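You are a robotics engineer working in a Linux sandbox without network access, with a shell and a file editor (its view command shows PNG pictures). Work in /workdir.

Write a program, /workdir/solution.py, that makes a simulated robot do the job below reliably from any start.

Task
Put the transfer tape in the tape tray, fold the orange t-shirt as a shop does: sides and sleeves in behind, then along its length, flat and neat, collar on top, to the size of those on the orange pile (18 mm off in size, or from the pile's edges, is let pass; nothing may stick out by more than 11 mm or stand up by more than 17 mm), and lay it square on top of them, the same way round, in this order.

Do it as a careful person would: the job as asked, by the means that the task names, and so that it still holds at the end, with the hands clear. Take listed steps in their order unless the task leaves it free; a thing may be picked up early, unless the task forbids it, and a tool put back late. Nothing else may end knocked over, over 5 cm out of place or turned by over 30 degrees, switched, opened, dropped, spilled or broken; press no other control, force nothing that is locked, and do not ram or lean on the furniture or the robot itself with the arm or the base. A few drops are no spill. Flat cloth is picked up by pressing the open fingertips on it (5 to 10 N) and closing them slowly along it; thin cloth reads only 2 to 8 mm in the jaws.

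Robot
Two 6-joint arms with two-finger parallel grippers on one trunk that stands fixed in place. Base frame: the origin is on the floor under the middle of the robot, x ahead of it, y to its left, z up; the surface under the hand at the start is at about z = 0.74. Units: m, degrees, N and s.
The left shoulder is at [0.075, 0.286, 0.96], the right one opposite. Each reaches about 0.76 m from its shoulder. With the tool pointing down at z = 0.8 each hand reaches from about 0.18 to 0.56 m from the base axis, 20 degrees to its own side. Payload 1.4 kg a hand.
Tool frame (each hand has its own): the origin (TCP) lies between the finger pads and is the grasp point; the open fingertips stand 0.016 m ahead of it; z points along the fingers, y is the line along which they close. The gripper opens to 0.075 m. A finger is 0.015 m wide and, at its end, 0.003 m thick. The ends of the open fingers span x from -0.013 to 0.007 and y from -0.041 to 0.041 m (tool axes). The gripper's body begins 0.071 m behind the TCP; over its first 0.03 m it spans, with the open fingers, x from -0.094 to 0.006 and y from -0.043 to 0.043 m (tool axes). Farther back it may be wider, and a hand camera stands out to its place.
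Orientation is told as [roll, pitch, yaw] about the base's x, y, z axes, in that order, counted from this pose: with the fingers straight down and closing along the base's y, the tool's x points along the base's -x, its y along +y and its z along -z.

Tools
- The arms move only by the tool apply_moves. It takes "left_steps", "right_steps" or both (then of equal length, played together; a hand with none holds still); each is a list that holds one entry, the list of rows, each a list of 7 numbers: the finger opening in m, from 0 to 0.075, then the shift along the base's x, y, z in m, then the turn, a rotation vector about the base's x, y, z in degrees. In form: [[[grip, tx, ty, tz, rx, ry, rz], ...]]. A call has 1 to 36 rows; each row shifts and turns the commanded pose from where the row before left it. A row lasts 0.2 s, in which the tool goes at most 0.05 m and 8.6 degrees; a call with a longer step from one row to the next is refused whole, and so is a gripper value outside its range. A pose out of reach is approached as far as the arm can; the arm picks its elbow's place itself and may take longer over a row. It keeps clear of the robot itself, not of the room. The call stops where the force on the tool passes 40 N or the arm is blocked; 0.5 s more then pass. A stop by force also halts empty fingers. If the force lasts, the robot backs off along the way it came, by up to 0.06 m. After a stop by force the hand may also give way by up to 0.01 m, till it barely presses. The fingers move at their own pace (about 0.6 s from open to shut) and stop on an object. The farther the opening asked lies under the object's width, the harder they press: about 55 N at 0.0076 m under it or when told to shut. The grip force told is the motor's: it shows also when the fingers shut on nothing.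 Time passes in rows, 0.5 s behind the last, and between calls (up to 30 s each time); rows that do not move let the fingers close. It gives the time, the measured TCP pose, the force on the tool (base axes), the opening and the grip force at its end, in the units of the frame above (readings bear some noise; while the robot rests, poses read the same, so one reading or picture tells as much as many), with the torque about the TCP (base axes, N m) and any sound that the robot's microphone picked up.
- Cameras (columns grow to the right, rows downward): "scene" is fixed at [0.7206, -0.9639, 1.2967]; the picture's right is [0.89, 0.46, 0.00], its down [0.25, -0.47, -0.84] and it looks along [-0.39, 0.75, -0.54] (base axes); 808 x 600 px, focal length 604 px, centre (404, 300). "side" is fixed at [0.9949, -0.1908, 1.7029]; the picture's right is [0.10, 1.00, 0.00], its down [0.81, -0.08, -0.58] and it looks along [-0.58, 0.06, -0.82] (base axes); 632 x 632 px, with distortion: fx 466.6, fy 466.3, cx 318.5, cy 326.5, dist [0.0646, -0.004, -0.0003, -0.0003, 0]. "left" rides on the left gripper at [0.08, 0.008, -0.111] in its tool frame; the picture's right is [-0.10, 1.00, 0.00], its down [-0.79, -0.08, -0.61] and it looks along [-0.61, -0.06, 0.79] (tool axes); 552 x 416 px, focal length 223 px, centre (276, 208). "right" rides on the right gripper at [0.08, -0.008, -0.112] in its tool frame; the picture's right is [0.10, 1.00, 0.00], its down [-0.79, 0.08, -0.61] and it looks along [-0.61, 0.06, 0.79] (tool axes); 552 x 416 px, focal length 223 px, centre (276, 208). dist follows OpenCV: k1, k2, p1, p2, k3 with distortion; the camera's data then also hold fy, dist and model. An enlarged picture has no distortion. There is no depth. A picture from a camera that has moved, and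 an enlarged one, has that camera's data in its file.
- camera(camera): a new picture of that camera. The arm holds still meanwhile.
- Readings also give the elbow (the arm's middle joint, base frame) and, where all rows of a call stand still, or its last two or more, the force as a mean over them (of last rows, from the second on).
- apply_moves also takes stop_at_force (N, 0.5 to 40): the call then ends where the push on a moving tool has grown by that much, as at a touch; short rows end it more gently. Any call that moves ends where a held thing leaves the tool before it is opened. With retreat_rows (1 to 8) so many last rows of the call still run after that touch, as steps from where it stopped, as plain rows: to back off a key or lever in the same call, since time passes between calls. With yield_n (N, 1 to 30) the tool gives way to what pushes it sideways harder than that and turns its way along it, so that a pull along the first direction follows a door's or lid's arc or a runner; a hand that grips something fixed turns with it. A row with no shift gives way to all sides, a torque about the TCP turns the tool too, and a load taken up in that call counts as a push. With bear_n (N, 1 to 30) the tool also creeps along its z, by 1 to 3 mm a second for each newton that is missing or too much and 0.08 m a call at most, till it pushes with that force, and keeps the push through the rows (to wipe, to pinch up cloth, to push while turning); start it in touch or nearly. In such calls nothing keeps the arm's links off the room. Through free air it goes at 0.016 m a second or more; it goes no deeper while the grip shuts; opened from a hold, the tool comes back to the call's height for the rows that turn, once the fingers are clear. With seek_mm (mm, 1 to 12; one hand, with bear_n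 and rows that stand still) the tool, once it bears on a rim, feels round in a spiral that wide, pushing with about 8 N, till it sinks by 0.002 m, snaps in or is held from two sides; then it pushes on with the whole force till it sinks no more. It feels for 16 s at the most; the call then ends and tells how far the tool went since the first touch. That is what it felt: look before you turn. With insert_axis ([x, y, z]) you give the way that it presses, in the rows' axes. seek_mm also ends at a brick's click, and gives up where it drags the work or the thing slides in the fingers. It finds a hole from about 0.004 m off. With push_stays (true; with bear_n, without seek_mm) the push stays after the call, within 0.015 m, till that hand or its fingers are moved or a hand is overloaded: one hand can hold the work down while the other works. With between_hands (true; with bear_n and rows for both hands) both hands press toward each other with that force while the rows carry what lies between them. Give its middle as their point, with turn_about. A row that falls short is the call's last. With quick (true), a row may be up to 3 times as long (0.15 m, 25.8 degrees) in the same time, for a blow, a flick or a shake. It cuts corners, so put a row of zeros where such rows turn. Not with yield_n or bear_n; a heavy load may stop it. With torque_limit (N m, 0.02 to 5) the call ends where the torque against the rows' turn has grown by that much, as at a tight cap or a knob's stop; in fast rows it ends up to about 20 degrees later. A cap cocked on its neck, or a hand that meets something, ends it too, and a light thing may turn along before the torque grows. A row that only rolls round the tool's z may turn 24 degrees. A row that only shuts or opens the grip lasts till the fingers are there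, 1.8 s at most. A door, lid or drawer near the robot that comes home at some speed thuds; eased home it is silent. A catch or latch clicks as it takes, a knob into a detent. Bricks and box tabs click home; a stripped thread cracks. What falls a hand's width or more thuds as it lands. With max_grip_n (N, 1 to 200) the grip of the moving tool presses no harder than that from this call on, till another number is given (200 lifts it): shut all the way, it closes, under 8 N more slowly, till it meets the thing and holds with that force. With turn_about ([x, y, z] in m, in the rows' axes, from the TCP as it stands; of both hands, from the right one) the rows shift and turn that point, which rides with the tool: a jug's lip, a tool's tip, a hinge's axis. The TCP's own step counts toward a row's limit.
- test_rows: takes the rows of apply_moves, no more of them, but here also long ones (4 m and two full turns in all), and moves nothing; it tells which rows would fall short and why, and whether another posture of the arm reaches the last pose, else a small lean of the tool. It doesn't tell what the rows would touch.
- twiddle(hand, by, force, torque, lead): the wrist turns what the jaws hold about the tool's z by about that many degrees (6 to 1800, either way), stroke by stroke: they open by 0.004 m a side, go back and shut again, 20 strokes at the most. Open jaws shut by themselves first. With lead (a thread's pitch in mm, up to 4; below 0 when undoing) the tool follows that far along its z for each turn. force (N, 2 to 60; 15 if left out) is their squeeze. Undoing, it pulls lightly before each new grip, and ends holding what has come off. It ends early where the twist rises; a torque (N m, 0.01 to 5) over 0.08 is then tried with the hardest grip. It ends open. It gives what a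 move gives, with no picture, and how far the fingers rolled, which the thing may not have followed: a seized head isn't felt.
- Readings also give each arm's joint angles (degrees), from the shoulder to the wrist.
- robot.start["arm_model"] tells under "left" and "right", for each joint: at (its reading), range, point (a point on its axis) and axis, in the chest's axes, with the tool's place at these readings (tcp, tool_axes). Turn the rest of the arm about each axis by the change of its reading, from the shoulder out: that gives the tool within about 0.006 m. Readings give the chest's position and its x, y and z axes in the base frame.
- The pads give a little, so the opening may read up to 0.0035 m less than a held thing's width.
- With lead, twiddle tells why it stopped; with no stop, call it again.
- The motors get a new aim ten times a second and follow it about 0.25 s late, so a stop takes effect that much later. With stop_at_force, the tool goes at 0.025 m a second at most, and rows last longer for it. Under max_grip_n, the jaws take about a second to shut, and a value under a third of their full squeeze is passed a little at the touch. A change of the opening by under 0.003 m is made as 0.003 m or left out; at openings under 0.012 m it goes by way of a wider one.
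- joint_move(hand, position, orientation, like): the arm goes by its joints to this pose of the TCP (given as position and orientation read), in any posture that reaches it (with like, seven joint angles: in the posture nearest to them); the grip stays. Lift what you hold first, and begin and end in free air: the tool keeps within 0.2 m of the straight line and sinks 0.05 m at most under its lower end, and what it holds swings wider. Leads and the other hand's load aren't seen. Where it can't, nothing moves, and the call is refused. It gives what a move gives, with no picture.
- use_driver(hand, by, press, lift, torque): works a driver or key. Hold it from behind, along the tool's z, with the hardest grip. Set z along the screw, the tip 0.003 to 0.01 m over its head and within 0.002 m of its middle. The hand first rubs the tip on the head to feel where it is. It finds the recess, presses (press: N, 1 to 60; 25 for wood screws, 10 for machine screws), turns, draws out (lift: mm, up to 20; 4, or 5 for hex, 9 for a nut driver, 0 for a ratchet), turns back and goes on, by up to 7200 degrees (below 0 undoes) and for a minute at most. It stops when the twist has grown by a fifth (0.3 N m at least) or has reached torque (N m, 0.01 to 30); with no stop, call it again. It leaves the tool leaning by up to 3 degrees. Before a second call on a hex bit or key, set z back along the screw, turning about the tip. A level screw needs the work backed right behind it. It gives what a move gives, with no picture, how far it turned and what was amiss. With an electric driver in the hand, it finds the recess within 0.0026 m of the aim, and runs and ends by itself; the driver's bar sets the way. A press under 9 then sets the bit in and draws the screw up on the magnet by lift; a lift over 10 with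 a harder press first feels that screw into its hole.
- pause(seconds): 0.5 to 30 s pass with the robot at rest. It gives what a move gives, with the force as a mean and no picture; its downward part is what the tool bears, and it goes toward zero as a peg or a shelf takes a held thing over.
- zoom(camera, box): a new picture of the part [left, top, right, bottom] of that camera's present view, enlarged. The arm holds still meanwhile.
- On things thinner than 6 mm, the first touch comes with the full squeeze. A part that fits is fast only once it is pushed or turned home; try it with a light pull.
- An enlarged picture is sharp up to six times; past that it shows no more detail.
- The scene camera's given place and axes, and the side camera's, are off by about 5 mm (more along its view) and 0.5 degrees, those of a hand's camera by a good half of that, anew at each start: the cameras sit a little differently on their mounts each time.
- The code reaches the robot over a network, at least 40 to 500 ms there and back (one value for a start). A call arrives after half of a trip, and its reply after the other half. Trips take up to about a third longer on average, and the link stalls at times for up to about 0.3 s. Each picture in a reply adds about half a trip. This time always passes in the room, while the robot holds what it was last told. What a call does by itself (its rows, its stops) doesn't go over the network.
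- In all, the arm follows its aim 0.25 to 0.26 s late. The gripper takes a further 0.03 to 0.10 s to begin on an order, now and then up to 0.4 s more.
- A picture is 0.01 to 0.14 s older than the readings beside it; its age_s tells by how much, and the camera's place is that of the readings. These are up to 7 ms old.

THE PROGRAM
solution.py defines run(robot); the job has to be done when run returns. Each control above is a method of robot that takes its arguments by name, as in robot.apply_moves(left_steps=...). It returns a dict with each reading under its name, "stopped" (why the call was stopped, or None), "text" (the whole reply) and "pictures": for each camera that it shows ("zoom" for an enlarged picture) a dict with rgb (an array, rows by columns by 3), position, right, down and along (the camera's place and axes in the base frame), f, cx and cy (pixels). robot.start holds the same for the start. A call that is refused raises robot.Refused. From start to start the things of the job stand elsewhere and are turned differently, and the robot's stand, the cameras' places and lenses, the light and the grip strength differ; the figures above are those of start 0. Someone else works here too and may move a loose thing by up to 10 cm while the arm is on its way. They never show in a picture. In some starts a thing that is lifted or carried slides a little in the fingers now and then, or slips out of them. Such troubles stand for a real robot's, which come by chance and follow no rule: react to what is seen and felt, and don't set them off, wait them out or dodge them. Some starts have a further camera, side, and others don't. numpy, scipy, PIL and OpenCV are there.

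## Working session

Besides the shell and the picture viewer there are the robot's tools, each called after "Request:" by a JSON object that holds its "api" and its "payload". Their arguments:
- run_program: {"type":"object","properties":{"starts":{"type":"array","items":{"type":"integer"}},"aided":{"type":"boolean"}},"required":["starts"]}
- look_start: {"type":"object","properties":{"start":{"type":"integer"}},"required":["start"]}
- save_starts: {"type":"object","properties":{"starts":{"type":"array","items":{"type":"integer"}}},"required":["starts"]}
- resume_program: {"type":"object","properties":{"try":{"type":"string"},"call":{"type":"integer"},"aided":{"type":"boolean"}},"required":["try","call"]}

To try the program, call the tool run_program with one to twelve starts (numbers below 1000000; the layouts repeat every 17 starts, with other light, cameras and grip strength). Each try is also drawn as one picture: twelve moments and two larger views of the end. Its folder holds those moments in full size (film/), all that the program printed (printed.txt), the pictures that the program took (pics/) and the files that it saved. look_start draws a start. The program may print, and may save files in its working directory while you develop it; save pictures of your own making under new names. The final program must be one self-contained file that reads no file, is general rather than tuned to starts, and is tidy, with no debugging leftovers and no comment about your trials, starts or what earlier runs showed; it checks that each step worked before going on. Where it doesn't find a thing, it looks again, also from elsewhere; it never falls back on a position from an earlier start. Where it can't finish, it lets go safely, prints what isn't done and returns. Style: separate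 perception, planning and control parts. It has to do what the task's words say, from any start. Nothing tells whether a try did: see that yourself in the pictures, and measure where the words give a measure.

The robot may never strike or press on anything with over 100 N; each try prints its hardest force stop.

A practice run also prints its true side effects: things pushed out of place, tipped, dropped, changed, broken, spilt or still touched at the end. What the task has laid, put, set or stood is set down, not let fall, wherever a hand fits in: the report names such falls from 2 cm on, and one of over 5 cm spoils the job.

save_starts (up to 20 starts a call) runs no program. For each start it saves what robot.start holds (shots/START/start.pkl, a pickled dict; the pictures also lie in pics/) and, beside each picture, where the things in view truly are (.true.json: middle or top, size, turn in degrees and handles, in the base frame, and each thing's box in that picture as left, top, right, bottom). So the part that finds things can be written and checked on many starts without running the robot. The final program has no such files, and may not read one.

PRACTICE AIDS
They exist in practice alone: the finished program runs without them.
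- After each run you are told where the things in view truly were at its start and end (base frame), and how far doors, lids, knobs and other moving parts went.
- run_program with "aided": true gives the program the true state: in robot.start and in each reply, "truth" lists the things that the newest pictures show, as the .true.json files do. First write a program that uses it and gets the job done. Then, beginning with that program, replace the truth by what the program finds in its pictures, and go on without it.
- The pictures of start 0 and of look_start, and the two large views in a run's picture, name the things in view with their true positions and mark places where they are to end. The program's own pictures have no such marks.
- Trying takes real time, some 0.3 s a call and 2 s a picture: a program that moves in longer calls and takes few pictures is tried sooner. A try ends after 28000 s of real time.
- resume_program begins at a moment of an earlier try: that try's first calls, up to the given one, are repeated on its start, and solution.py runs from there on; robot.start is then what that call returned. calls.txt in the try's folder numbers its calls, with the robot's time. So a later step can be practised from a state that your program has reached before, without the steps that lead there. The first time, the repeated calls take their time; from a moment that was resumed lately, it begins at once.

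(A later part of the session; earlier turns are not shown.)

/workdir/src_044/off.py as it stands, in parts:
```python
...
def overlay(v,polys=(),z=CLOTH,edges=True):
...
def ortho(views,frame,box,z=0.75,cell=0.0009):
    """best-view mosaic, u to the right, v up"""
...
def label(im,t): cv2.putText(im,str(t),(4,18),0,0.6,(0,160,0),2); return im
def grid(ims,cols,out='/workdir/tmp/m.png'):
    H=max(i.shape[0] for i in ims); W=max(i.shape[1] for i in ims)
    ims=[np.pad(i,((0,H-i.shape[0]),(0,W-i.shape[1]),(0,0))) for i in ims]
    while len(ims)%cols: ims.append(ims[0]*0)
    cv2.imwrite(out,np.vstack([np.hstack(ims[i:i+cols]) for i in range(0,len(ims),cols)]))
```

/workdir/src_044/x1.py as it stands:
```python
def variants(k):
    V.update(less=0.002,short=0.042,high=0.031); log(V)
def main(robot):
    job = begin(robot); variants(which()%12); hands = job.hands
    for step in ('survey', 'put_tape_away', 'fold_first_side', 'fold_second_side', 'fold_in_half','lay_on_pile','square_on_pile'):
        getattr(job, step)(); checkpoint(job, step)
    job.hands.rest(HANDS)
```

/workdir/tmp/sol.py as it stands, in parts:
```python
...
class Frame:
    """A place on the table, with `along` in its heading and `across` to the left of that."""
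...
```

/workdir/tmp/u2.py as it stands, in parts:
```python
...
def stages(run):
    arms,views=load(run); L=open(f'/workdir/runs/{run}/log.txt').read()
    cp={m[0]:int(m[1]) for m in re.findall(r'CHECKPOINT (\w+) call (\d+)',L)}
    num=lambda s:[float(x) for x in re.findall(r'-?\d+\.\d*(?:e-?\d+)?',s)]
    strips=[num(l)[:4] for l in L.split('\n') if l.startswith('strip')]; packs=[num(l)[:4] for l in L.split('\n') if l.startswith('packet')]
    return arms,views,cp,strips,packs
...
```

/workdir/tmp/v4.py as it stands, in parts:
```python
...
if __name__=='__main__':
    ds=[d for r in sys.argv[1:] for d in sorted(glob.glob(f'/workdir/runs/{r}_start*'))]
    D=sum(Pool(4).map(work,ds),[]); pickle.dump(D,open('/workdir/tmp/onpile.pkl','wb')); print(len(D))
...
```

```bash
cd /workdir/src; cat z_dev.py x1.py x7.py ed.py; cat ../tmp/sum.sh; cat ../tmp/u2.py; ls ../runs | tail -30; ls ../runs/054_start394
```

```text
# ---------------------------------------------------------------- dev
import os, re, pickle, time
np.set_printoptions(precision=4, suppress=True, linewidth=220)
def log(*a):
    with open('log.txt', 'a') as f: print(*a, file=f)
def which(): return int(re.search(r'start(\d+)', os.getcwd()).group(1))
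class Tap:
    def __init__(s, robot, calls=0):
        s.robot = robot; s.start = dict(robot.start); s.Refused = robot.Refused; s.calls = calls; s.truth = {}; s.t0 = time.time(); s.t = 0; s.note(s.start); s.pics = dict(s.start.get('pictures') or {}); s.n = 0
    def note(s, r):
        for t in r.get('truth') or []:
            if 'centre' in t and not (t['name'].startswith('folded') and t['centre'][2] < 0.76): s.truth[t['name']] = t
        s.t = r.get('t', s.t)
    def __getattr__(s, name):
        def call(**kw):
            r = getattr(s.robot, name)(**kw); s.calls += 1; s.note(r)
            if name == 'apply_moves':
                extra = [l for l in r['text'].split('\n') if not l.startswith(('t:', 'left_', 'right_', 'chest', 'left joints allow', 'right joints allow', 'stops so', 'hardest', 'truth'))]
                if extra: log('   NOTE', s.calls, extra)
                if r['stopped']: log('   STOPPED', s.calls, r['stopped'])
            return r
        return call
TAP = None; SEEN = []
_picture = Hands.picture
def picture(s, hand):
    p = _picture(s, hand)
    SEEN.append((TAP.calls, hand, {**p, 'rgb': cv2.imencode('.png', p['rgb'])[1]}, s.reading(hand), s.gap(hand), dict(TAP.truth), s.arms[hand].errors))
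    return p
Hands.picture = picture
def say(job, tag, hands=HANDS):
    h = job.hands
    log('%-9s #%d t=%.0f rt=%.0f' % (tag, TAP.calls, TAP.t, time.time() - TAP.t0), *['| %s %s F%s gap %.1f' % (k[0], h.pose(k)[0], h.reply[k + '_force'], 1000 * h.gap(k)) for k in hands])
def snap(tag, X, size=0.45, cams=('side',)):
    for c in cams:
        if c not in TAP.pics:
            try: TAP.pics[c] = TAP.camera(camera=c)['pictures'][c]
            except TAP.Refused: c = 'scene'; TAP.pics[c] = TAP.pics.get(c) or TAP.camera(camera=c)['pictures'][c]
        p = TAP.pics[c]; d = np.asarray(X) - p['position']; z = d @ p['along']
        u = p['f'] * (d @ p['right']) / z + p['cx']; v = p['f'] * (d @ p['down']) / z + p['cy']; s = p['f'] * size / z / 2; H, W = p['rgb'].shape[:2]
        box = [int(max(0, u - s * 1.33)), int(max(0, v - s)), int(min(W, u + s * 1.33)), int(min(H, v + s))]
        if box[2] - box[0] < 10 or box[3] - box[1] < 10: continue
        TAP.n += 1; cv2.imwrite('z%02d_%s_%s.jpg' % (TAP.n, tag, c), TAP.zoom(camera=c, box=box)['pictures']['zoom']['rgb'][:, :, ::-1])
def truth(frame=None, tag=''):
    t = TAP.truth.get('orange t-shirt')
    if t:
        f = (lambda p: (np.c_[frame.local(np.array(p).reshape(-1, 3)), np.array(p).reshape(-1, 3)[:, 2] - TABLE] * 1000).round().astype(int).tolist()) if frame else (lambda p: p)
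        log('   TRUTH', tag, {k: f(t[k]) for k in ('corners', 'own_corners', 'neck')}, t['top_z'])
def on_pile(job):
    t = TAP.truth.get('folded orange t-shirt'); s = TAP.truth.get('orange t-shirt')
    snap('pile', job.planner.pile.frame.origin + 0.04 * UP, 0.3, ('scene',))
    if t and s:
        T = Frame(t['centre'], t['yaw'] + 90); c = T.local(np.array(s['corners'])); c = c[np.argsort(heading_of(c - c.mean(0)))]; r = lambda p: (1000 * p).round().astype(int).tolist()
        log('   ONPILE mid', r(c.mean(0)), '%.1f' % np.mean((heading_of(c - c.mean(0)) % 90) - 45), 'ADCB', r(c), 'neck', r(T.local(np.array(s['neck']))), s['top_z'], 'pile seen', r(T.local(job.planner.pile.frame.origin)), '%.1f' % (job.planner.pile.frame.heading - T.heading))
def flat(o):
    if isinstance(o, Frame): return ('Frame', o.origin, o.heading)
    if isinstance(o, Box): return ('Box', [flat(x) for x in o])
    return o
def unflat(o):
    if isinstance(o, tuple) and isinstance(o[0], str): return Frame(*o[1:]) if o[0] == 'Frame' else Box(*map(unflat, o[1]))
    return o
def checkpoint(job, tag):
    log('== CHECKPOINT', tag, 'call', TAP.calls, 't=%.0f rt=%.0f' % (TAP.t, time.time() - TAP.t0))
    pickle.dump(dict(calls=TAP.calls, start={k: v for k, v in TAP.start.items() if k in ('arm_model', 'chest position', 'chest axes')}, reply={k: v for k, v in job.hands.reply.items() if k != 'pictures'}, opening=job.hands.opening,
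                     errors={h: a.errors for h, a in job.hands.arms.items()}, boxes=[flat(job.planner.pile), flat(job.planner.tray)], state={k: flat(v) for k, v in vars(job).items() if k not in ('hands', 'planner')}), open('state_%s.pkl' % tag, 'wb'))
def begin(robot, resume=None):
    global TAP
    st = pickle.load(open(resume, 'rb')) if resume else None
    TAP = Tap(robot, st['calls'] if st else 0)
    if st: TAP.start.update({**st['reply'], **st['start']})
    job = Job(TAP)
    if st:
        job.hands.opening = st['opening']
        for h in HANDS: job.hands.arms[h].errors = st['errors'][h]
        job.planner.pile, job.planner.tray = map(unflat, st['boxes'])
        for k, v in st['state'].items(): setattr(job, k, unflat(v))
    return job
def run(robot):
    import traceback
    try: main(robot)
    except Exception: log(traceback.format_exc())
    finally: pickle.dump(SEEN, open('seen.pkl', 'wb'))
def side_view(job, hand, target, tag, azimuth=None, base_z=TABLE):
    hands, P = job.hands, job.planner; opts = []
    for x, y, off, lean in product(np.arange(0.3, 0.62, 0.04), np.arange(-0.6, 0.4, 0.05), (-36, 36), (35, 45)):
        tip = np.array([x, y, 0.785]); d = length((target - tip) * FLAT); yaw = heading_of(target - tip) + off
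        if 0.25 < d < 0.65 and outside(tip, P.pile) > 0.08: opts.append((tip, tool(yaw, lean, yaw), d))
    f = P.worst_faults(hand, np.array([o[0] for o in opts]), np.array([o[1] for o in opts]))
    cost = 100 * f + np.array([o[2] + (0 if azimuth is None else abs((heading_of(target - o[0]) - azimuth + 90) % 180 - 90) / 30) for o in opts])
    tip, axes, _ = opts[cost.argmin()]
    hands.travel({hand: (tip, axes)}, 0.002); v = hands.look([hand])[0]; c, A = v.camera()
    look = unit((target - c) * FLAT); right = np.cross(look, UP)
    G = np.dstack(np.meshgrid(np.arange(-0.18, 0.18, 0.0005), np.arange(0.09, -0.02, -0.0005)))
    pts = at_height(target, base_z) + G[..., :1] * right + G[..., 1:] * UP
    px = v.pixels(pts).reshape(-1, 2); lo, hi = np.maximum(px.min(0) - 2, 0), np.minimum(px.max(0) + 2, [552, 416])
    z = TAP.zoom(camera=hand, box=[int(lo[0]), int(lo[1]), int(hi[0]), int(hi[1])])['pictures']['zoom']
    zv = View(z, hands.arms[hand], hands.reading(hand), 0.075)
    R = zv.given_axes @ v.given_axes.T; rot, sh = displacement(v.chain, v.arm.errors)
    Az = rot @ v.given_axes @ turn(v.arm.errors[15:18]) @ v.given_axes.T @ zv.given_axes
    im = sample(z['rgb'][:, :, ::-1].copy(), zv.pixels(pts, (c, Az)))
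    for h in (0, 21, 38): im[180 - 2 * h, ::6] = (0, 255, 0)
    t = TAP.truth.get('orange t-shirt')
    cv2.putText(im, '%d %s az %.0f camz %.0f top %.0f' % (which(), tag, heading_of(look), 1000 * (c[2] - base_z), 1000 * (t['top_z'] - base_z) if t else 0), (4, 16), 0, 0.5, (0, 200, 0), 1)
    TAP.n += 1; cv2.imwrite('s%02d_%s.jpg' % (TAP.n, tag), im)
def drag_log(job, step, pose):
    F = job.planner.pile.frame; r = lambda p: (1000 * p).round(1).tolist(); c = None
    if step % 2:
        TAP.camera(camera='scene'); s = TAP.truth.get('orange t-shirt')
        if s: c = np.array(s['corners']); c = np.c_[F.local(c), c[:, 2] - TABLE]; c = r(c[np.argsort(heading_of(c[:, :2] - c[:, :2].mean(0)))])
    log('   DRAG', [step, r(F.local(pose[0])), r(F.local(job.hands.pose('right')[0])), round(1000 * (job.hands.pose('right')[0] - pose[0])[2], 1), c, job.hands.gap('right')])
def main(robot):
    job = begin(robot); hands = job.hands
    for step in ('survey', 'put_tape_away', 'fold_first_side', 'fold_second_side', 'fold_in_half','lay_on_pile','square_on_pile'):
        getattr(job, step)(); checkpoint(job, step)
    job.hands.rest(HANDS)
def next_variant():
    q = open('/workdir/tmp/queue').read().split('\n'); open('/workdir/tmp/queue', 'w').write('\n'.join(q[1:])); log('VARIANT', q[0]); return eval('dict(%s)' % q[0])
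def main(robot):
    P = dict(sw=0, k=11, end=0, up=0, late=0); P.update(next_variant())
    job = begin(robot, '/workdir/runs/049_start%d/state_lay_on_pile.pkl' % which()); hands = job.hands; hands.reply = TAP.pause(seconds=0.5); hands.opening = dict.fromkeys(HANDS, WIDE_OPEN)
    pl = job.planner; packet = job.packet; paths, mid = pl.drag(packet, 0); F = pl.pile.frame
    tips = np.array([t for t, _ in paths['right']]); k = P['k']; s = np.linspace(0, 1, 16 - k)[:, None]
    tips[k:] += np.sin(np.pi * s) * P['sw'] * unit(np.cross(UP, tips[-1] - tips[k])) + s * P['end'] * toward(F.heading - 50) + np.sin(np.pi * s) * P['up'] * UP
    paths = pl.eased({'right': [(t, a) for t, (_, a) in zip(tips, paths['right'])]}, level=[0])
    hands.swing({'left': pl.view_pose('left', at_height(mid.at(0.14, 0.02), TABLE), 0.44, -60, (25, -15), packet.frame.origin[1] - 0.02, 0.87)}, WIDE_OPEN)
    job.take(packet, paths, 0.05, THICK_PINCH, 1e-9)
    hands.carry(step_of(paths, slice(6)), 0.09)
    for step, pose in enumerate(paths['right'][6:]):
        hands.follow({'right': [pose]}, 0.09); drag_log(job, step + 6, pose)
        if step + 6 == 11:
            v = hands.look(['left'])
            try: log('HEM', heading_of(fit_side(outline_of(v, CLOTH + 0.004, pl.pile), mid, (0.1, -0.09), (0.1, 0.09), 0.06).normal))
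            except Trouble as e: log('HEM', e)
    hands.settle(step_of(paths, -1)); hands.release(['right'], 0.03)
    hands.follow({'right': [raised(hands.pose('right'), 0.05)]}, 0.2); TAP.camera(camera='right'); on_pile(job)
def sub(f,a,b):
    s=open(f).read(); assert s.count(a)==1,(f,a,s.count(a)); open(f,'w').write(s.replace(a,b))
def between(f,a,b,new):
    s=open(f).read(); i=s.index(a); j=s.index(b,i) if b else len(s); open(f,'w').write(s[:i]+new+s[j:])
for d in runs/$1_start*; do echo "=== ${d##*start} $(head -1 $d/log.txt | grep -oE "'(${2:-xx})': [0-9.]+" | tr -d "' " | tr '\n' ' ')"; grep -E "^HEM|^strip|^packet|ONPILE|on pile \[|MISHAP|tug at|Trouble:|Error|unsettled|NOTE|STOPPED" $d/log.txt | sed -E 's/^strip.*width ([0-9.]+).*/S\1/; s/^packet.*turned (-?[0-9]+\.[0-9]).*\[([0-9. ]+) 0.765.*/P[\2]t\1/; s/ +/ /g; s/^ ONPILE (.*) pile seen.*/\n   \1\n/; s/NOTE ([0-9]+) ..(left|right) hand out of reach[^(]*\(row [0-9]+: (.{28}).*/N\1 \2 \3/; s/ tug at ([0-9]) \[[^]]*\] by/tug\1/' | cut -c1-170 | tr '\n' '|' | sed 's/||/\n/g; s/|$/\n/'; done
import sys; sys.path.insert(0,'/workdir/src')
from off import *
def stages(run):
    arms,views=load(run); L=open(f'/workdir/runs/{run}/log.txt').read()
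    cp={m[0]:int(m[1]) for m in re.findall(r'CHECKPOINT (\w+) call (\d+)',L)}
    num=lambda s:[float(x) for x in re.findall(r'-?\d+\.\d*(?:e-?\d+)?',s)]
    strips=[num(l)[:4] for l in L.split('\n') if l.startswith('strip')]; packs=[num(l)[:4] for l in L.split('\n') if l.startswith('packet')]
    return arms,views,cp,strips,packs
if __name__=='__main__':
    ims=[]
    for s in sys.argv[2:]:
        run=f'{sys.argv[1]}_start{s}'; arms,views,cp,strips,packs=stages(run)
        if 'fold_second_side' not in cp: continue
        vs=[v for v in views if v.call>cp['fold_second_side']]
        row=[ortho(vs[:4],Frame(strips[0][:2],strips[0][3]),(-0.04,0.51,-0.14,0.14),0.748,0.001) if strips else np.zeros((280,550,3),np.uint8)]
        if 'fold_in_half' in cp and packs:
            vs=[v for v in views if v.call>cp['fold_in_half']]
            row.append(ortho(vs[:3],Frame(packs[0][:2],packs[0][3]),(-0.15,0.15,-0.14,0.14),0.755,0.001))
        if 'lay_on_pile' in cp:
            st=state(run,'lay_on_pile'); vs=[v for v in views if v.call>cp['lay_on_pile']]
            row.append(ortho(vs[:3],st['pile'].frame,(-0.15,0.15,-0.14,0.14),0.795,0.001))
            row.append(ortho([v for v in vs if v.call<=cp.get('square_on_pile',9999)][-3:],st['pile'].frame,(-0.15,0.15,-0.14,0.14),0.795,0.001))
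        ims.append(label(np.hstack([r[:280] for r in row]),s))
    grid(ims,1)
047_start368
048_start368
049_start379
049_start380
049_start381
049_start382
049_start383
049_start384
049_start385
049_start386
049_start387
049_start388
049_start389
049_start390
050_start384
051_start384
052_start384
053_start384
054_start391
054_start392
054_start393
054_start394
054_start395
054_start400
054_start401
054_start402
054_start403
054_start405
054_start406
054_start407
calls.txt
film
film.png
log.txt
pics
printed.txt
seen.pkl
solution.py
state_fold_first_side.pkl
state_fold_in_half.pkl
state_fold_second_side.pkl
state_lay_on_pile.pkl
state_put_tape_away.pkl
state_survey.pkl
z01_pile_scene.jpg
z02_pile_scene.jpg
z03_pile_scene.jpg
z04_pile_scene.jpg
z05_pile_scene.jpg
```

```bash
cd /workdir; cat src/off.py; bash tmp/sum.sh 054 xx | sed -E 's/ADCB/ /; s/, /,/g' | head -70; python3 tmp/u2.py 054 391 392 393 394 395 400
```

```text
import sys, glob; sys.path.insert(0,'/workdir/tmp'); sys.path.insert(0,'/workdir/dev')
from sol import *
import sol
sol.log=print
from mont import mont
def load(run, state=None):
    seen=pickle.load(open(f'/workdir/runs/{run}/seen.pkl','rb'))
    arms={h:Arm(np.array([0.06,0.3*SIDE[h],0.96])) for h in HANDS}; views=[]
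    for call,h,pic,reading,gap,tr,*e in seen:
        if e: arms[h].errors=e[0]
        pic['rgb']=cv2.imdecode(pic['rgb'],1); v=View(pic,arms[h],reading,gap); v.rgb=pic['rgb']; v.hand=h; v.call=call; v.truth=tr; views.append(v)
    if state:
        st=pickle.load(open(state if '/' in state else f'/workdir/runs/{run}/state_{state}.pkl','rb'))
        for h in HANDS: arms[h].errors=st['errors'][h]
    return arms,views
def true_shirt(t):
    c=np.array(t['own_corners']); n=np.array(t['neck']); hem=c[np.argsort(-length(c-n))[:2]].mean(0)
    return Frame(n,heading_of(hem-n))
def overlay(v,polys=(),z=CLOTH,edges=True):
    im=v.rgb[:,:,::-1].copy()
    if edges:
        for p in v.edge: cv2.circle(im,tuple(int(x) for x in p),1,(255,0,0),-1)
    for P in polys:
        P=np.vstack([np.linspace(a,b,20) for a,b in zip(P,np.roll(P,-1,0))]); px=v.pixels(P)
        for a,b in zip(px,px[1:]):
            if a[0]!=-99 and b[0]!=-99: cv2.line(im,tuple(int(x*4-2) for x in a),tuple(int(x*4-2) for x in b),(0,255,0),1,cv2.LINE_AA,2)
    return im
def ortho(views,frame,box,z=0.75,cell=0.0009):
    """best-view mosaic, u to the right, v up"""
    G=np.dstack(np.meshgrid(np.arange(box[0],box[1],cell),np.arange(box[3],box[2],-cell))); P=frame.world(G); P[...,2]=z
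    out=np.zeros(P.shape,np.uint8); best=np.full(P.shape[:2],9.)
    for v in views:
        px=v.pixels(P); im=sample(v.rgb[:,:,::-1].copy(),px); c=v.camera()[0]
        bad=cv2.dilate((sample(v.dark.astype(np.float32),px,1.)>0.5).astype(np.uint8)&(px[...,1]>165),np.ones((9,9)))>0
        bad|=(px.min(-1)<2)|(px[...,0]>550)|(px[...,1]>414)
        d=length(P-c)**2/(c[2]-z)+bad*3
        m=d<best; out[m]=im[m]; best[m]=d[m]
    return out
def state(run,tag):
    st=pickle.load(open(f'/workdir/runs/{run}/state_{tag}.pkl','rb')); st['state']={k:unflat(v) for k,v in st['state'].items()}; st['pile']=unflat(st['boxes'][0]); return st
def label(im,t): cv2.putText(im,str(t),(4,18),0,0.6,(0,160,0),2); return im
def grid(ims,cols,out='/workdir/tmp/m.png'):
    H=max(i.shape[0] for i in ims); W=max(i.shape[1] for i in ims)
    ims=[np.pad(i,((0,H-i.shape[0]),(0,W-i.shape[1]),(0,0))) for i in ims]
    while len(ims)%cols: ims.append(ims[0]*0)
    cv2.imwrite(out,np.vstack([np.hstack(ims[i:i+cols]) for i in range(0,len(ims),cols)]))
=== 391 
S0.2015|S0.1994|P[0.2394 0.2124]t-2.0|P[0.2369 0.209 ]t1.4|HEM -4.1 mid 15.5|on pile [-1.8 5.6 -0.2 6. ]
   mid [-6,4] 0.5   [[-121,-92],[109,-96],[111,108],[-122,95]] neck [88,0] 0.819
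=== 392 
 unsettled [-2.7 2.1 -5.9]|S0.2068|S0.2039|P[0.2391 0.2238]t-0.9|P[0.2368 0.217 ]t1.3|HEM 0.3 mid 15.4|on pile [-6.2 -2.5 1.9 9.6]
   mid [-7,-4] 1.1   [[-123,-103],[111,-101],[106,99],[-121,87]] neck [92,-6] 0.818
=== 393 
 unsettled [-2.5 1.2 -5.4]|S0.1998|S0.1983|P[0.2443 0.2297]t-3.9|P[0.2439 0.222 ]t1.2|HEM -1.3 mid 15.5|on pile [-3.3 -0.9 2.4 7.8]
   mid [-3,-3] 3.9   [[-115,-112],[122,-92],[109,104],[-125,89]] neck [90,-2] 0.816
=== 394 
S0.1955|S0.1928| MISHAP the cloth cannot be pinched up|S0.1976|P[0.2392 0.2128]t1.0|P[0.2399 0.2132]t-1.6|HEM 5.8 mid 16.0|on pile [ 11.9 -17.4 -2.8 23.3]
   mid [8,-18] -2.8   [[-103,-110],[110,-118],[124,72],[-98,84]] neck [120,-28] 0.815
tug2 [[-31,-5],[0,0],[16,29],[0,0]]|on pile [24.6 -2.4 -0.6 25.7]
   mid [22,-2] 0.3   [[-92,-102],[135,-99],[133,98],[-87,95]] neck [136,-8] 0.814
tug0 [[-11,-7],[0,0],[0,0],[-8,7]]|on pile [18.4 -8.2 -1.6 21.3]
   mid [14,-9] 0.0   [[-97,-107],[123,-107],[126,90],[-96,86]] neck [130,-17] 0.814
tug0 [[-31,-8],[0,0],[10,23],[0,0]]|on pile [ -3.3 -23.4 -4.6 33. ]
   mid [-8,-22] -3.1   [[-126,-113],[96,-126],[108,73],[-112,79]] neck [109,-36] 0.814
tug2 [[-17,-2],[0,0],[17,30],[0,0]]| MISHAP the cloth cannot be pinched up|on pile [ -4.6 -23.2 -4.9 33.5]
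   mid [-8,-20] -3.0   [[-126,-112],[98,-125],[106,74],[-111,81]] neck [109,-34] 0.814
<run_path>.Trouble: the shirt does not come to lie square
=== 395 
S0.2013|S0.1960|P[0.2455 0.2322]t-2.4|P[0.2457 0.2208]t2.4|HEM -4.0 mid 16.4|on pile [ 0.5 -2.9 0.7 4.4]
   mid [-1,-6] 0.2   [[-112,-105],[112,-104],[117,92],[-122,94]] neck [88,-4] 0.82
=== 400 
S0.1972|S0.1952|P[0.2434 0.2162]t0.9|P[0.2411 0.2065]t2.2|HEM 0.6 mid 15.2|on pile [-11.8 1. 0.7 13.1]
   mid [-13,-2] 0.6   [[-125,-100],[100,-98],[102,97],[-128,92]] neck [89,-4] 0.815
tug1 [[0,0],[5,-4],[6,2],[0,0]]|on pile [-6.1 -2.5 1.6 9. ]
   mid [-9,-5] 1.7   [[-119,-106],[106,-100],[103,98],[-124,88]] neck [98,-5] 0.814
=== 401 
S0.2070|S0.2052|P[0.2339 0.2363]t0.8|P[0.2366 0.2361]t0.8|HEM -5.4 mid 15.1|on pile [-9.6 8.5 0.4 11.5]
   mid [-3,2] -1.5   [[-122,-102],[107,-100],[116,99],[-114,108]] neck [90,13] 0.819
=== 402 
S0.1985|S0.1967|P[0.2469 0.2235]t3.7|P[0.2438 0.2158]t-0.1|HEM 0.0 mid 17.0|on pile [-14.6 2.7 4.2 32.1]
   mid [-4,1] 3.1   [[-112,-103],[114,-89],[106,105],[-124,93]] neck [103,12] 0.812
tug1 [[-2,2],[5,-9],[9,1],[0,0]]|on pile [-5.5 -2.6 3.4 21.8]
   mid [3,-5] 2.4   [[-105,-108],[118,-99],[113,99],[-116,89]] neck [112,8] 0.813
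tug2 [[-5,3],[1,-1],[7,1],[0,0]]|on pile [-1.3 -2.6 3.6 17.9]
   mid [5,-5] 1.9   [[-103,-107],[119,-98],[114,96],[-111,90]] neck [119,13] 0.813
tug0 [[-7,5],[0,0],[5,0],[0,0]]|on pile [-1.3 -0.7 2.6 16.4]
   mid [4,-4] 1.6   [[-104,-103],[119,-98],[114,96],[-112,90]] neck [116,9] 0.813
tug0 [[-5,4],[0,-1],[3,0],[0,0]]|on pile [-3.2 -2.3 1.7 16.9]
   mid [4,-3] 1.4   [[-105,-101],[119,-98],[114,96],[-112,90]] neck [112,3] 0.814
=== 403 
 NOTE 86 ['stopped in row 3 (left hand): the held thing left the tool; the commanded pose is now the measured one']| STOPPED 86 stopped in row 3 (left hand): the held thing left the tool; the commanded pose is now the measured one|S0.2104|S0.2083|P[0.2391 0.226 ]t0.4|P[0.2399 0.2206]t0.0|HEM -3.3 mid 17.9|on pile [2.1 2.4 3.4 9.5]
   mid [0,0] 3.6   [[-108,-110],[120,-97],[112,113],[-124,95]] neck [100,1] 0.816
=== 405 
 MISHAP the cloth cannot be pinched up|S0.2002|S0.1989|P[0.251 0.2184]t-1.1|P[0.2461 0.2182]t-0.6|HEM -3.1 mid 15.9|on pile [-1.8 -3.1 0.2 10.5]
   mid [9,-6] 1.4   [[-100,-111],[122,-103],[126,97],[-111,92]] neck [109,-15] 0.814
=== 406 
 NOTE 86 ['stopped in row 7 (left hand): the held thing left the tool; the commanded pose is now the measured one']| STOPPED 86 stopped in row 7 (left hand): the held thing left the tool; the commanded pose is now the measured one|S0.2074|S0.2038|P[0.2423 0.2307]t-2.2|P[0.2405 0.2289]t7.6|HEM -3.8 mid 28.0|on pile [ 8.2 -1.5 0.5 9. ]
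   mid [5,-3] 2.5   [[-110,-110],[125,-98],[118,107],[-113,91]] neck [101,-11] 0.819
=== 407 
S0.2081|S0.2068|P[0.2429 0.2259]t-2.8|P[0.2434 0.2212]t3.5|HEM -1.2 mid 17.1|on pile [ 0.6 -0. 2.1 4.5]
   mid [8,-1] 0.6   [[-108,-104],[125,-103],[125,105],[-109,97]] neck [109,-1] 0.818
```

View /workdir/tmp/m.png

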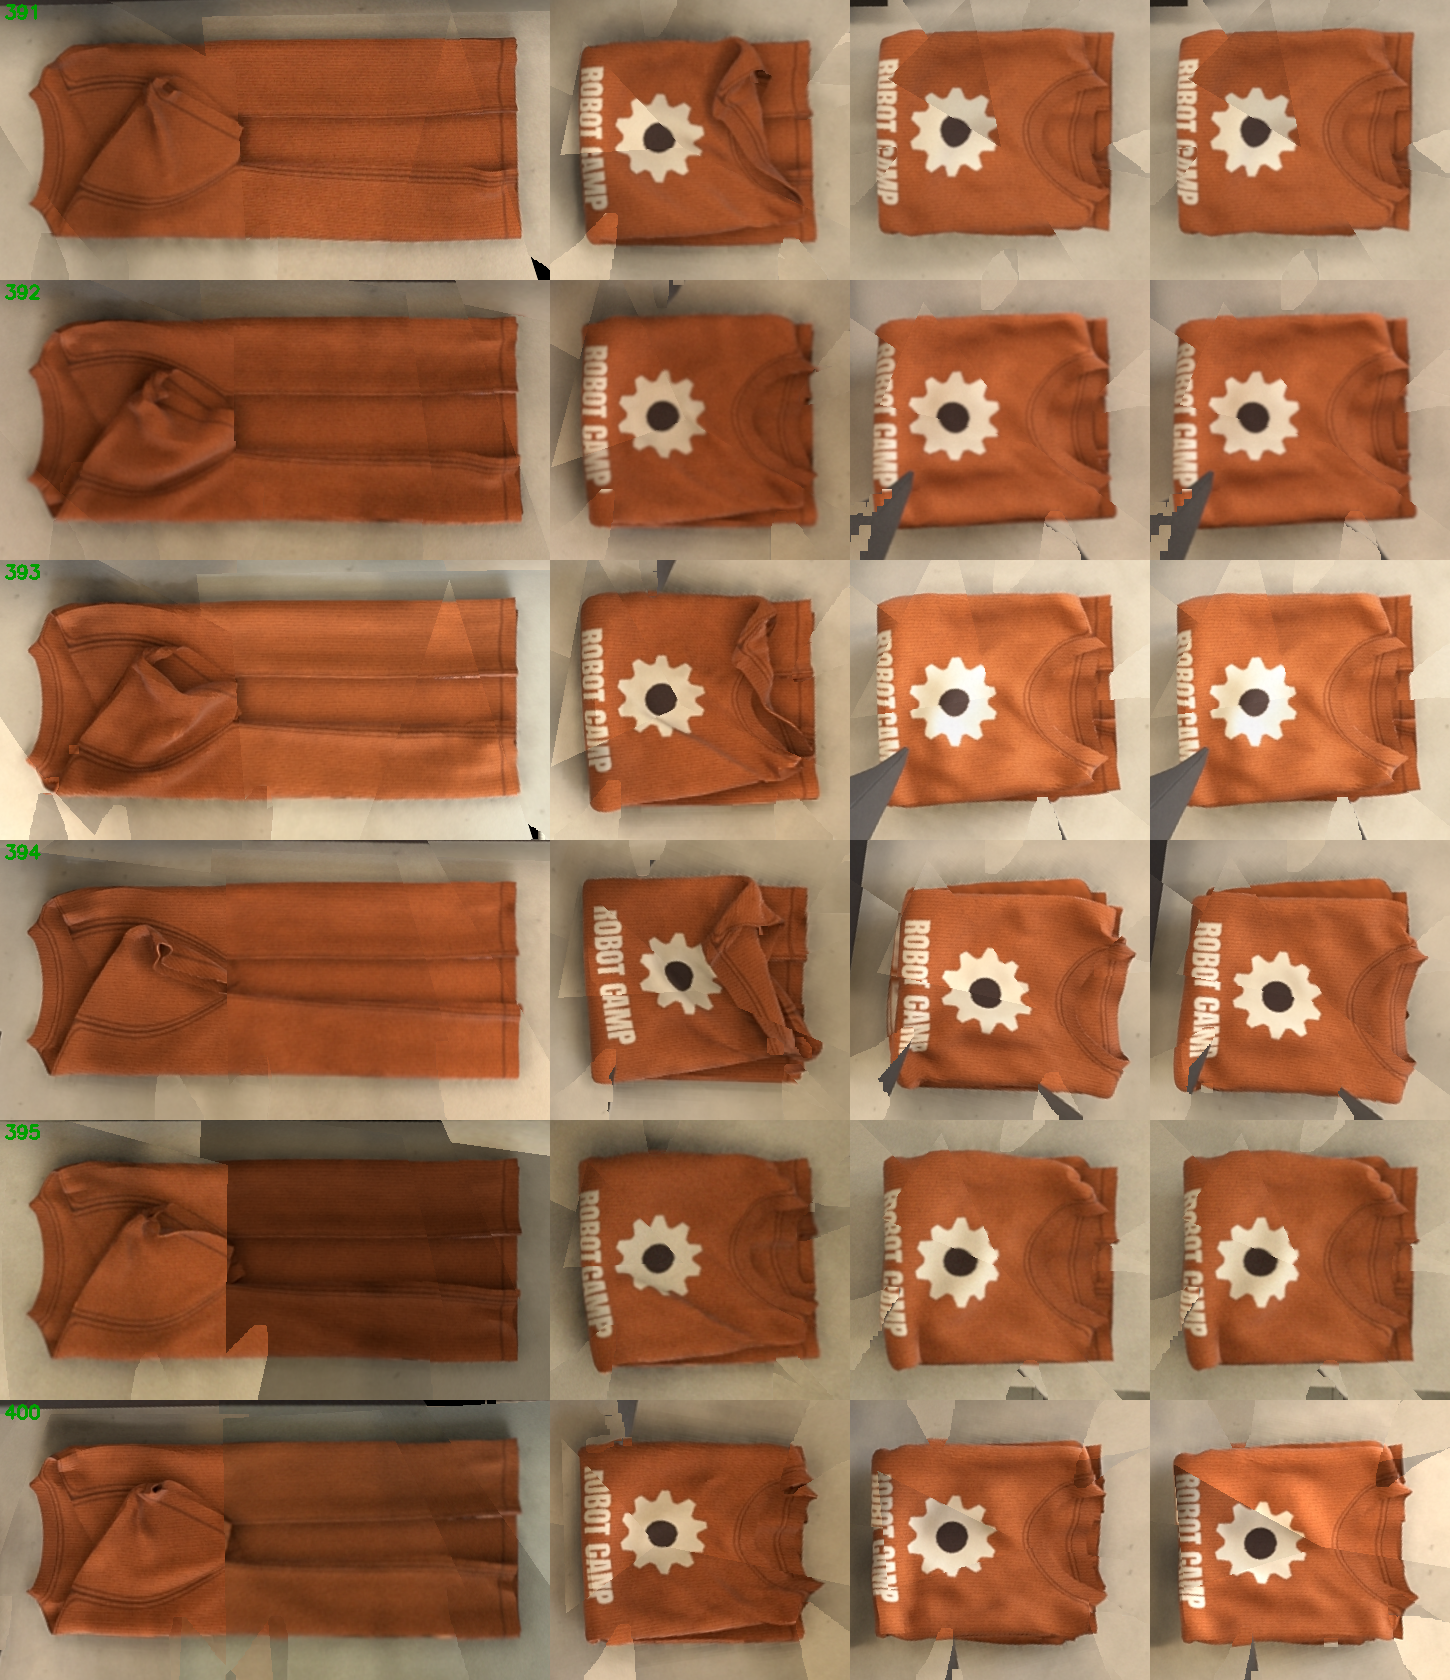

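```bash
cd /workdir; cat > tmp/y1.py <<'EOF'
import sys; sys.path.insert(0,'/workdir/src'); sys.path.insert(0,'/workdir/tmp')
from off import *
from u2 import stages
ims=[]
for s in sys.argv[2:]:
    run=f'{sys.argv[1]}_start{s}'; arms,views,cp,strips,packs=stages(run)
    vs=[v for v in views if cp['fold_in_half']<v.call<=cp['lay_on_pile']]
    row=[ortho(vs[:3],Frame(packs[0][:2],packs[0][3]),(-0.15,0.15,-0.14,0.14),0.755,0.001)]
    r=[v for v in vs if v.hand=='right']
    k=len(packs)
    row.append(ortho(r[3*(k-1)+(k-1):3*k+(k-1)],Frame(packs[-1][:2],packs[-1][3]),(-0.15,0.15,-0.14,0.14),0.755,0.001))
    l=[v for v in vs if v.hand=='left'][-1]
    im=overlay(l); row.append(cv2.resize(im[20:300,100:452],None,fx=1,fy=1))
    ims.append(label(np.hstack([x[:280] for x in row]),s))
grid(ims,2)
EOF
python3 tmp/y1.py 054 391 392 393 394 395 400 401 402 403 405 406 407
```

```text
(no output)
```

View /workdir/tmp/m.png

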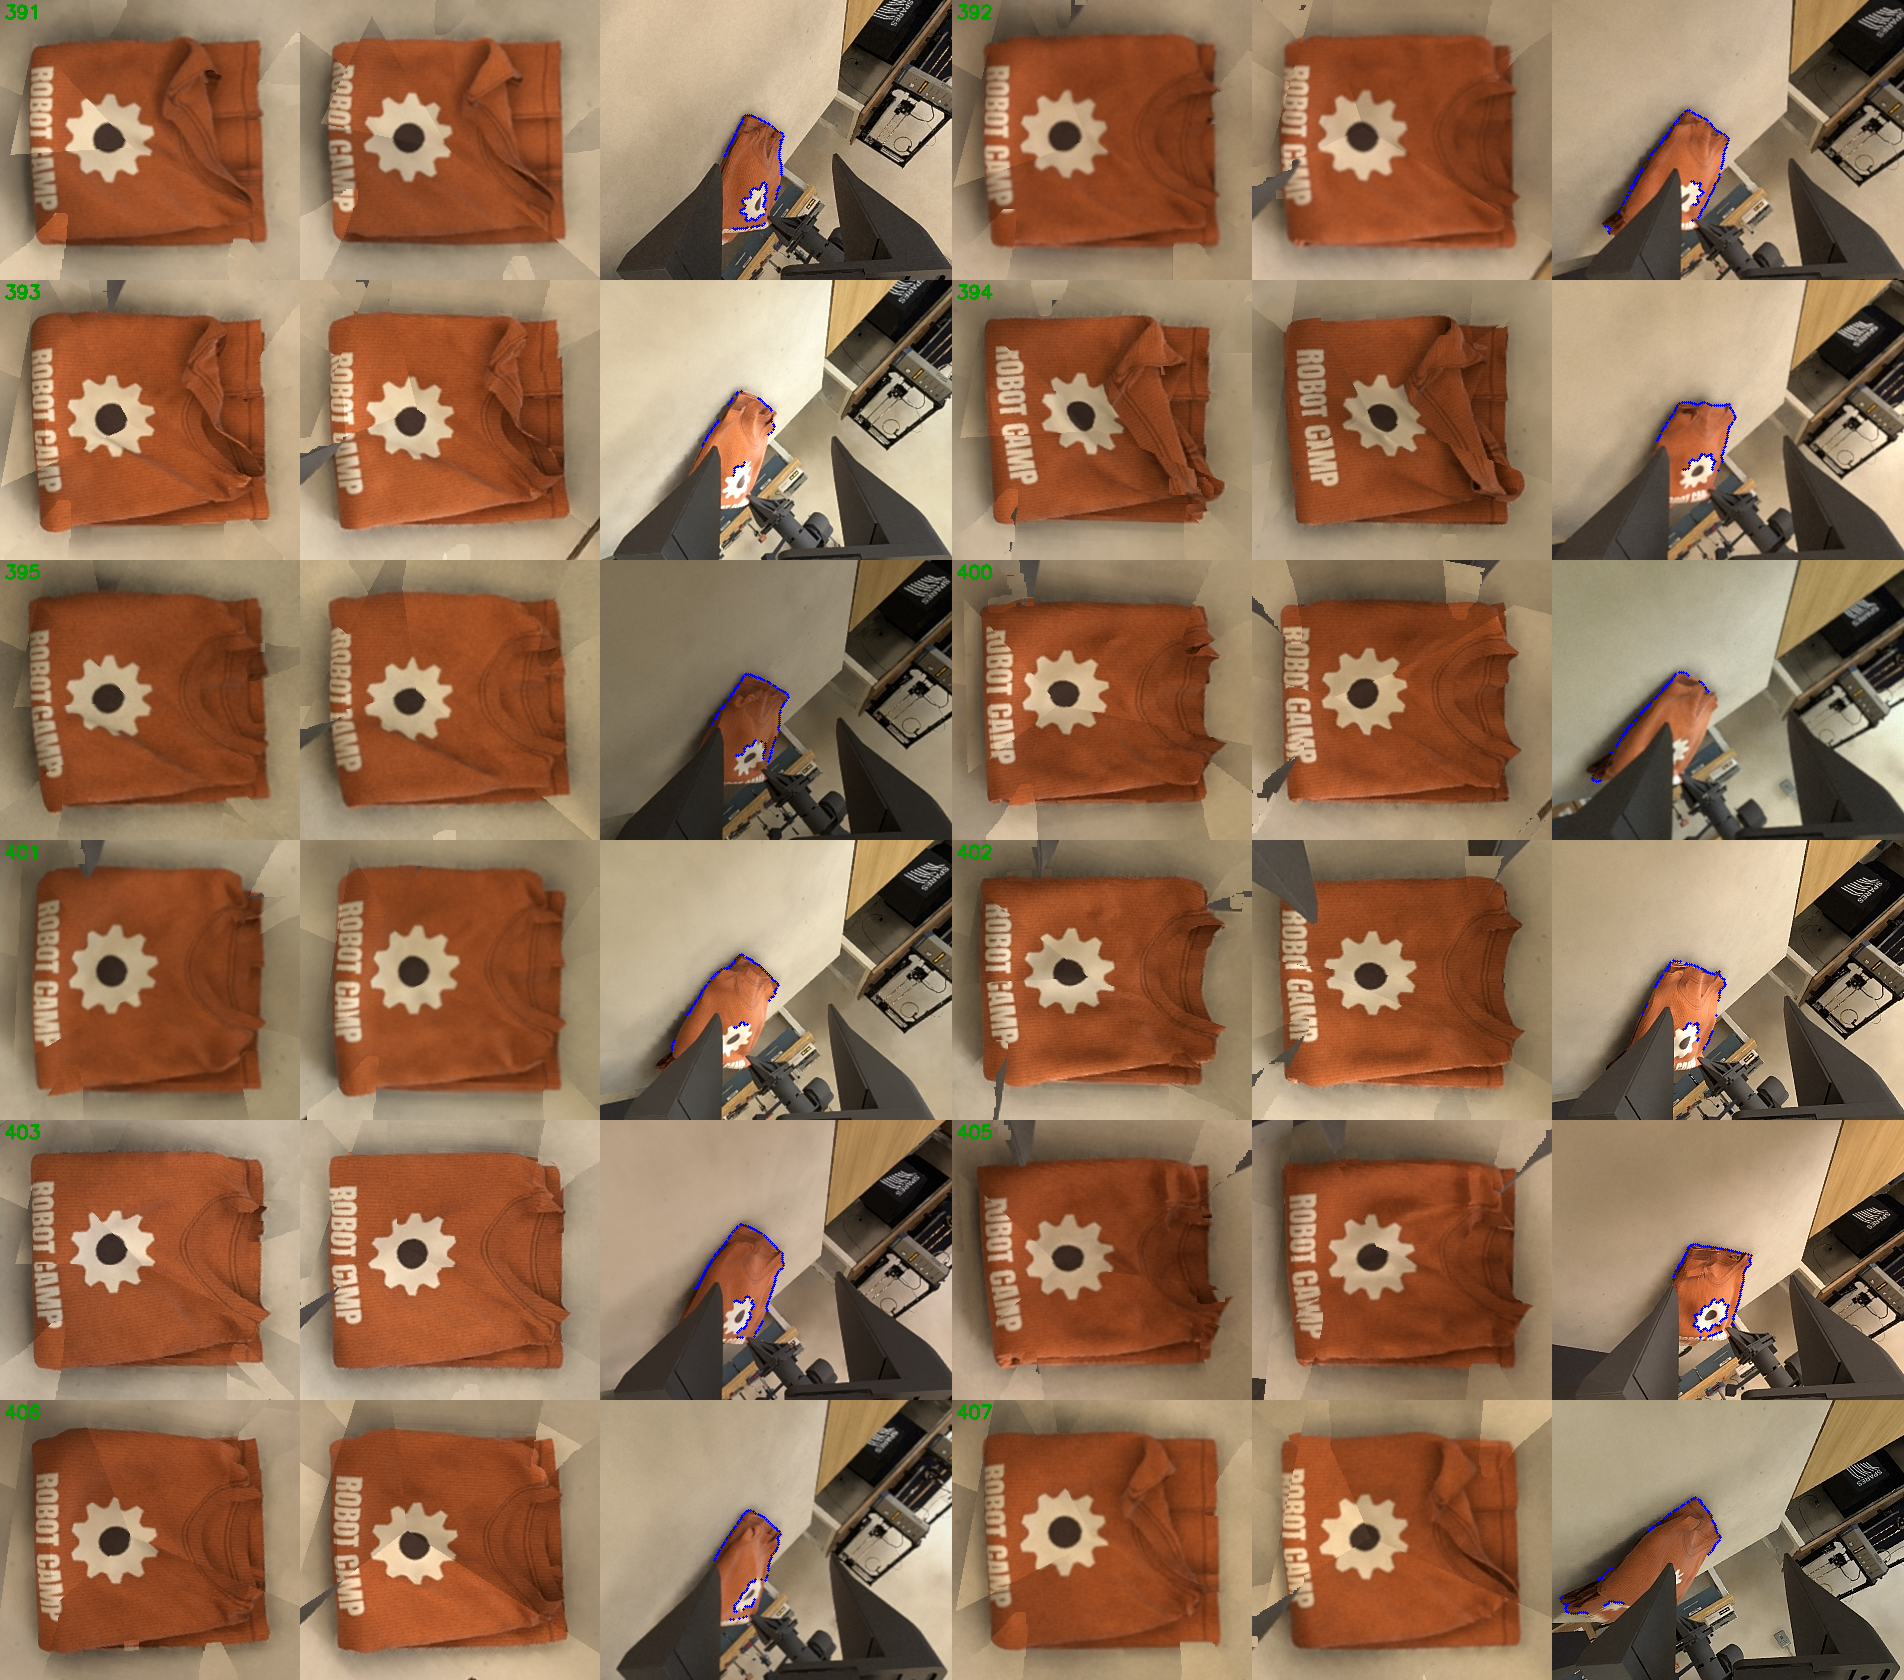

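```bash
cd /workdir; cat > tmp/y2.py <<'EOF'
import sys; sys.path.insert(0,'/workdir/src'); sys.path.insert(0,'/workdir/tmp')
from off import *
from u2 import stages
ims=[]
for d in sorted(sum([glob.glob(f'/workdir/runs/{r}_start*') for r in sys.argv[1:]],[])):
    run=d.split('/')[-1]
    try: arms,views,cp,strips,packs=stages(run)
    except Exception as e: continue
    if 'fold_in_half' not in cp or not packs: continue
    vs=[v for v in views if cp['fold_in_half']<v.call]
    ims.append(label(ortho(vs[:3],Frame(packs[0][:2],packs[0][3]),(-0.15,0.15,-0.14,0.14),0.755,0.0012),run.replace('_start',' ')))
grid(ims,6)
EOF
python3 tmp/y2.py 049 046; grep -n "collar_lay" -A8 runs/049_start384/solution.py | sed -n 1,12p; for s in 391 392 393 394 407 400 402; do echo == $s; sed -n '/CHECKPOINT fold_second_side/,/CHECKPOINT fold_in_half/p' runs/054_start$s/log.txt | grep -E "hem|lay|carried|shut|lift|unsettled" | cut -c1-200; done
```

```text
956:    def collar_lay(self, hem, grips):
957-        """Lays the lifted shoulders on the hem (a frame at its middle), the collar flush with it."""
958-        return self.shoulders(hem, {hand: (-u - V['short'], v) for hand, (u, v) in grips.items()},
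959-                              [(-0.19, 0.165, 0), (-0.13, 0.145, 7), (-0.065, 0.1, 13), (-0.015, 0.05, 20),
960-                               (0, V['high'] + 0.006, 20), (0, V['high'], 20)])
961-
962-    def packet_slide(self, packet):
963-        """Brings the folded shirt to where its way onto the pile begins."""
964-        pile = self.pile.frame
--
1474:        paths = self.planner.collar_lay(hem, grips)
1475-        log('   lay', self.planner.last)  # DEV
== 391
   shut [ 5.6 -6.5  5.6] [1.3 2.7 1.3] [0.003, 0.003]
   lift [ 1.7  0.  11.8] [-4.6  2.8 13. ] [0.003, 0.0029]
   carried [-0.4  0.4  0.7] [ 1.7 -2.   0.8] [0.003, 0.0029]
   hem [ 0.2134 -0.0074] 1.2065377408312372 {'left': array([0.0343, 0.0842]), 'right': array([ 0.0223, -0.0757])}
   lay (np.float64(0.016595979978247313), array([18.,  6.,  1., 16.,  3.,  1.]))
   carried [ 1.9 -2.1  6. ] [-1.7 -3.3  4.7] [0.003, 0.0029]
== 392
   shut [ 4.7 -5.   6.2] [-0.   1.6 -0.1] [0.003, 0.0033]
   lift [ 2.   0.7 11.5] [-4.6  1.1 10.9] [0.003, 0.0033]
   carried [ 1.1 -0.6  3.2] [ 1.1 -2.1  1.6] [0.003, 0.0033]
   hem [0.212  0.0005] 3.311380807291414 {'left': array([0.0257, 0.0849]), 'right': array([ 0.0237, -0.0822])}
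   lay (np.float64(0.013514724845059903), array([14.,  7.,  1., 11.,  1.,  1.]))
   carried [ 1.1 -2.6  2.9] [ 0.2 -1.6  2.9] [0.003, 0.0033]
== 393
   shut [ 5.4 -7.1  6.1] [0.7 3.1 0.1] [0.0036, 0.0036]
   lift [0.7 1.4 9.9] [-4.8  1.7 12.8] [0.0036, 0.0036]
   carried [-1.5 -0.8 -0.7] [ 2.4 -0.7 -0.1] [0.0032, 0.0036]
   hem [ 0.2244 -0.0013] 1.1355912193946551 {'left': array([0.0275, 0.0878]), 'right': array([ 0.0188, -0.0753])}
   lay (np.float64(0.013112426872305752), array([16.,  5.,  1., 14.,  1.,  1.]))
   carried [ 0.7 -1.5  7.5] [-2.7 -2.9  1.7] [0.0032, 0.0036]
== 394
   shut [ 7.4 -6.5  5.7] [2.  2.8 0.7] [0.0021, 0.0029]
   lift [ 1.9  1.9 12.7] [-1.3  0.6 11.2] [0.0019, 0.0025]
   shut [ 6.3 -5.9  5.6] [-0.3  4.6  0.8] [0.0025, 0.0027]
   lift [ 1.2  0.8 14.4] [-3.8  3.5 13.4] [0.0025, 0.0027]
   carried [-1.  -1.4  2.4] [ 1.  -2.4 -2.9] [0.0024, 0.0027]
   hem [ 0.211  -0.0014] 3.613627328855671 {'left': array([0.0337, 0.0801]), 'right': array([ 0.0274, -0.0764])}
   lay (np.float64(0.016945706734329893), array([13., 10.,  0., 20.,  4.,  1.]))
   carried [3.5 1.  4.4] [-1.2 -1.9  8.8] [0.0024, 0.0027]
== 407
   shut [ 4.8 -4.6  7.8] [2.7 3.2 2. ] [0.0034, 0.0038]
   lift [ 1.1  0.8 13.9] [-3.5  0.7 12.9] [0.0032, 0.0036]
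   carried [-0.5  1.4  1.8] [ 1.9 -1.4  1.8] [0.0032, 0.0036]
   hem [0.2081 0.0038] 0.5279232303178816 {'left': array([0.0328, 0.0843]), 'right': array([ 0.0236, -0.0761])}
   lay (np.float64(0.013635872132463159), array([15.,  7.,  1., 12.,  2.,  1.]))
   carried [ 2.5 -4.2  5.4] [-0.1 -2.7  3.2] [0.0032, 0.0036]
== 400
   shut [ 5.4 -5.5  7.1] [1.2 2.3 0.7] [0.0035, 0.0032]
   lift [ 1.3  2.4 17.3] [-3.3 -0.3 10.1] [0.0035, 0.0032]
   carried [-0.9 -0.8  2.8] [ 1.4 -0.9  1. ] [0.0032, 0.0029]
   hem [0.22   0.0008] -0.858710458338777 {'left': array([0.0224, 0.0789]), 'right': array([ 0.0221, -0.0777])}
   lay (np.float64(0.015788438538999472), array([13.,  7.,  0., 22.,  9.,  1.]))
   carried [-0.6 -1.1  0.6] [-1.9 -0.3  5. ] [0.0032, 0.0029]
== 402
   shut [ 6.7 -3.1  6.2] [-0.7  2.5  1.4] [0.0036, 0.0029]
   lift [ 3.8  2.3 12.4] [-3.6  0.9 10.3] [0.0032, 0.0029]
   carried [ 0.3 -2.   5.7] [ 0.7 -2.3  0.7] [0.0032, 0.0025]
   hem [ 0.2127 -0.0031] 0.9571139851466128 {'left': array([0.0205, 0.0831]), 'right': array([ 0.0209, -0.0771])}
   lay (np.float64(0.015104183473363397), array([13.,  7.,  0., 20.,  8.,  1.]))
   carried [ 1.3 -2.   2.3] [-0.1 -4.8  6. ] [0.0032, 0.0025]
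```

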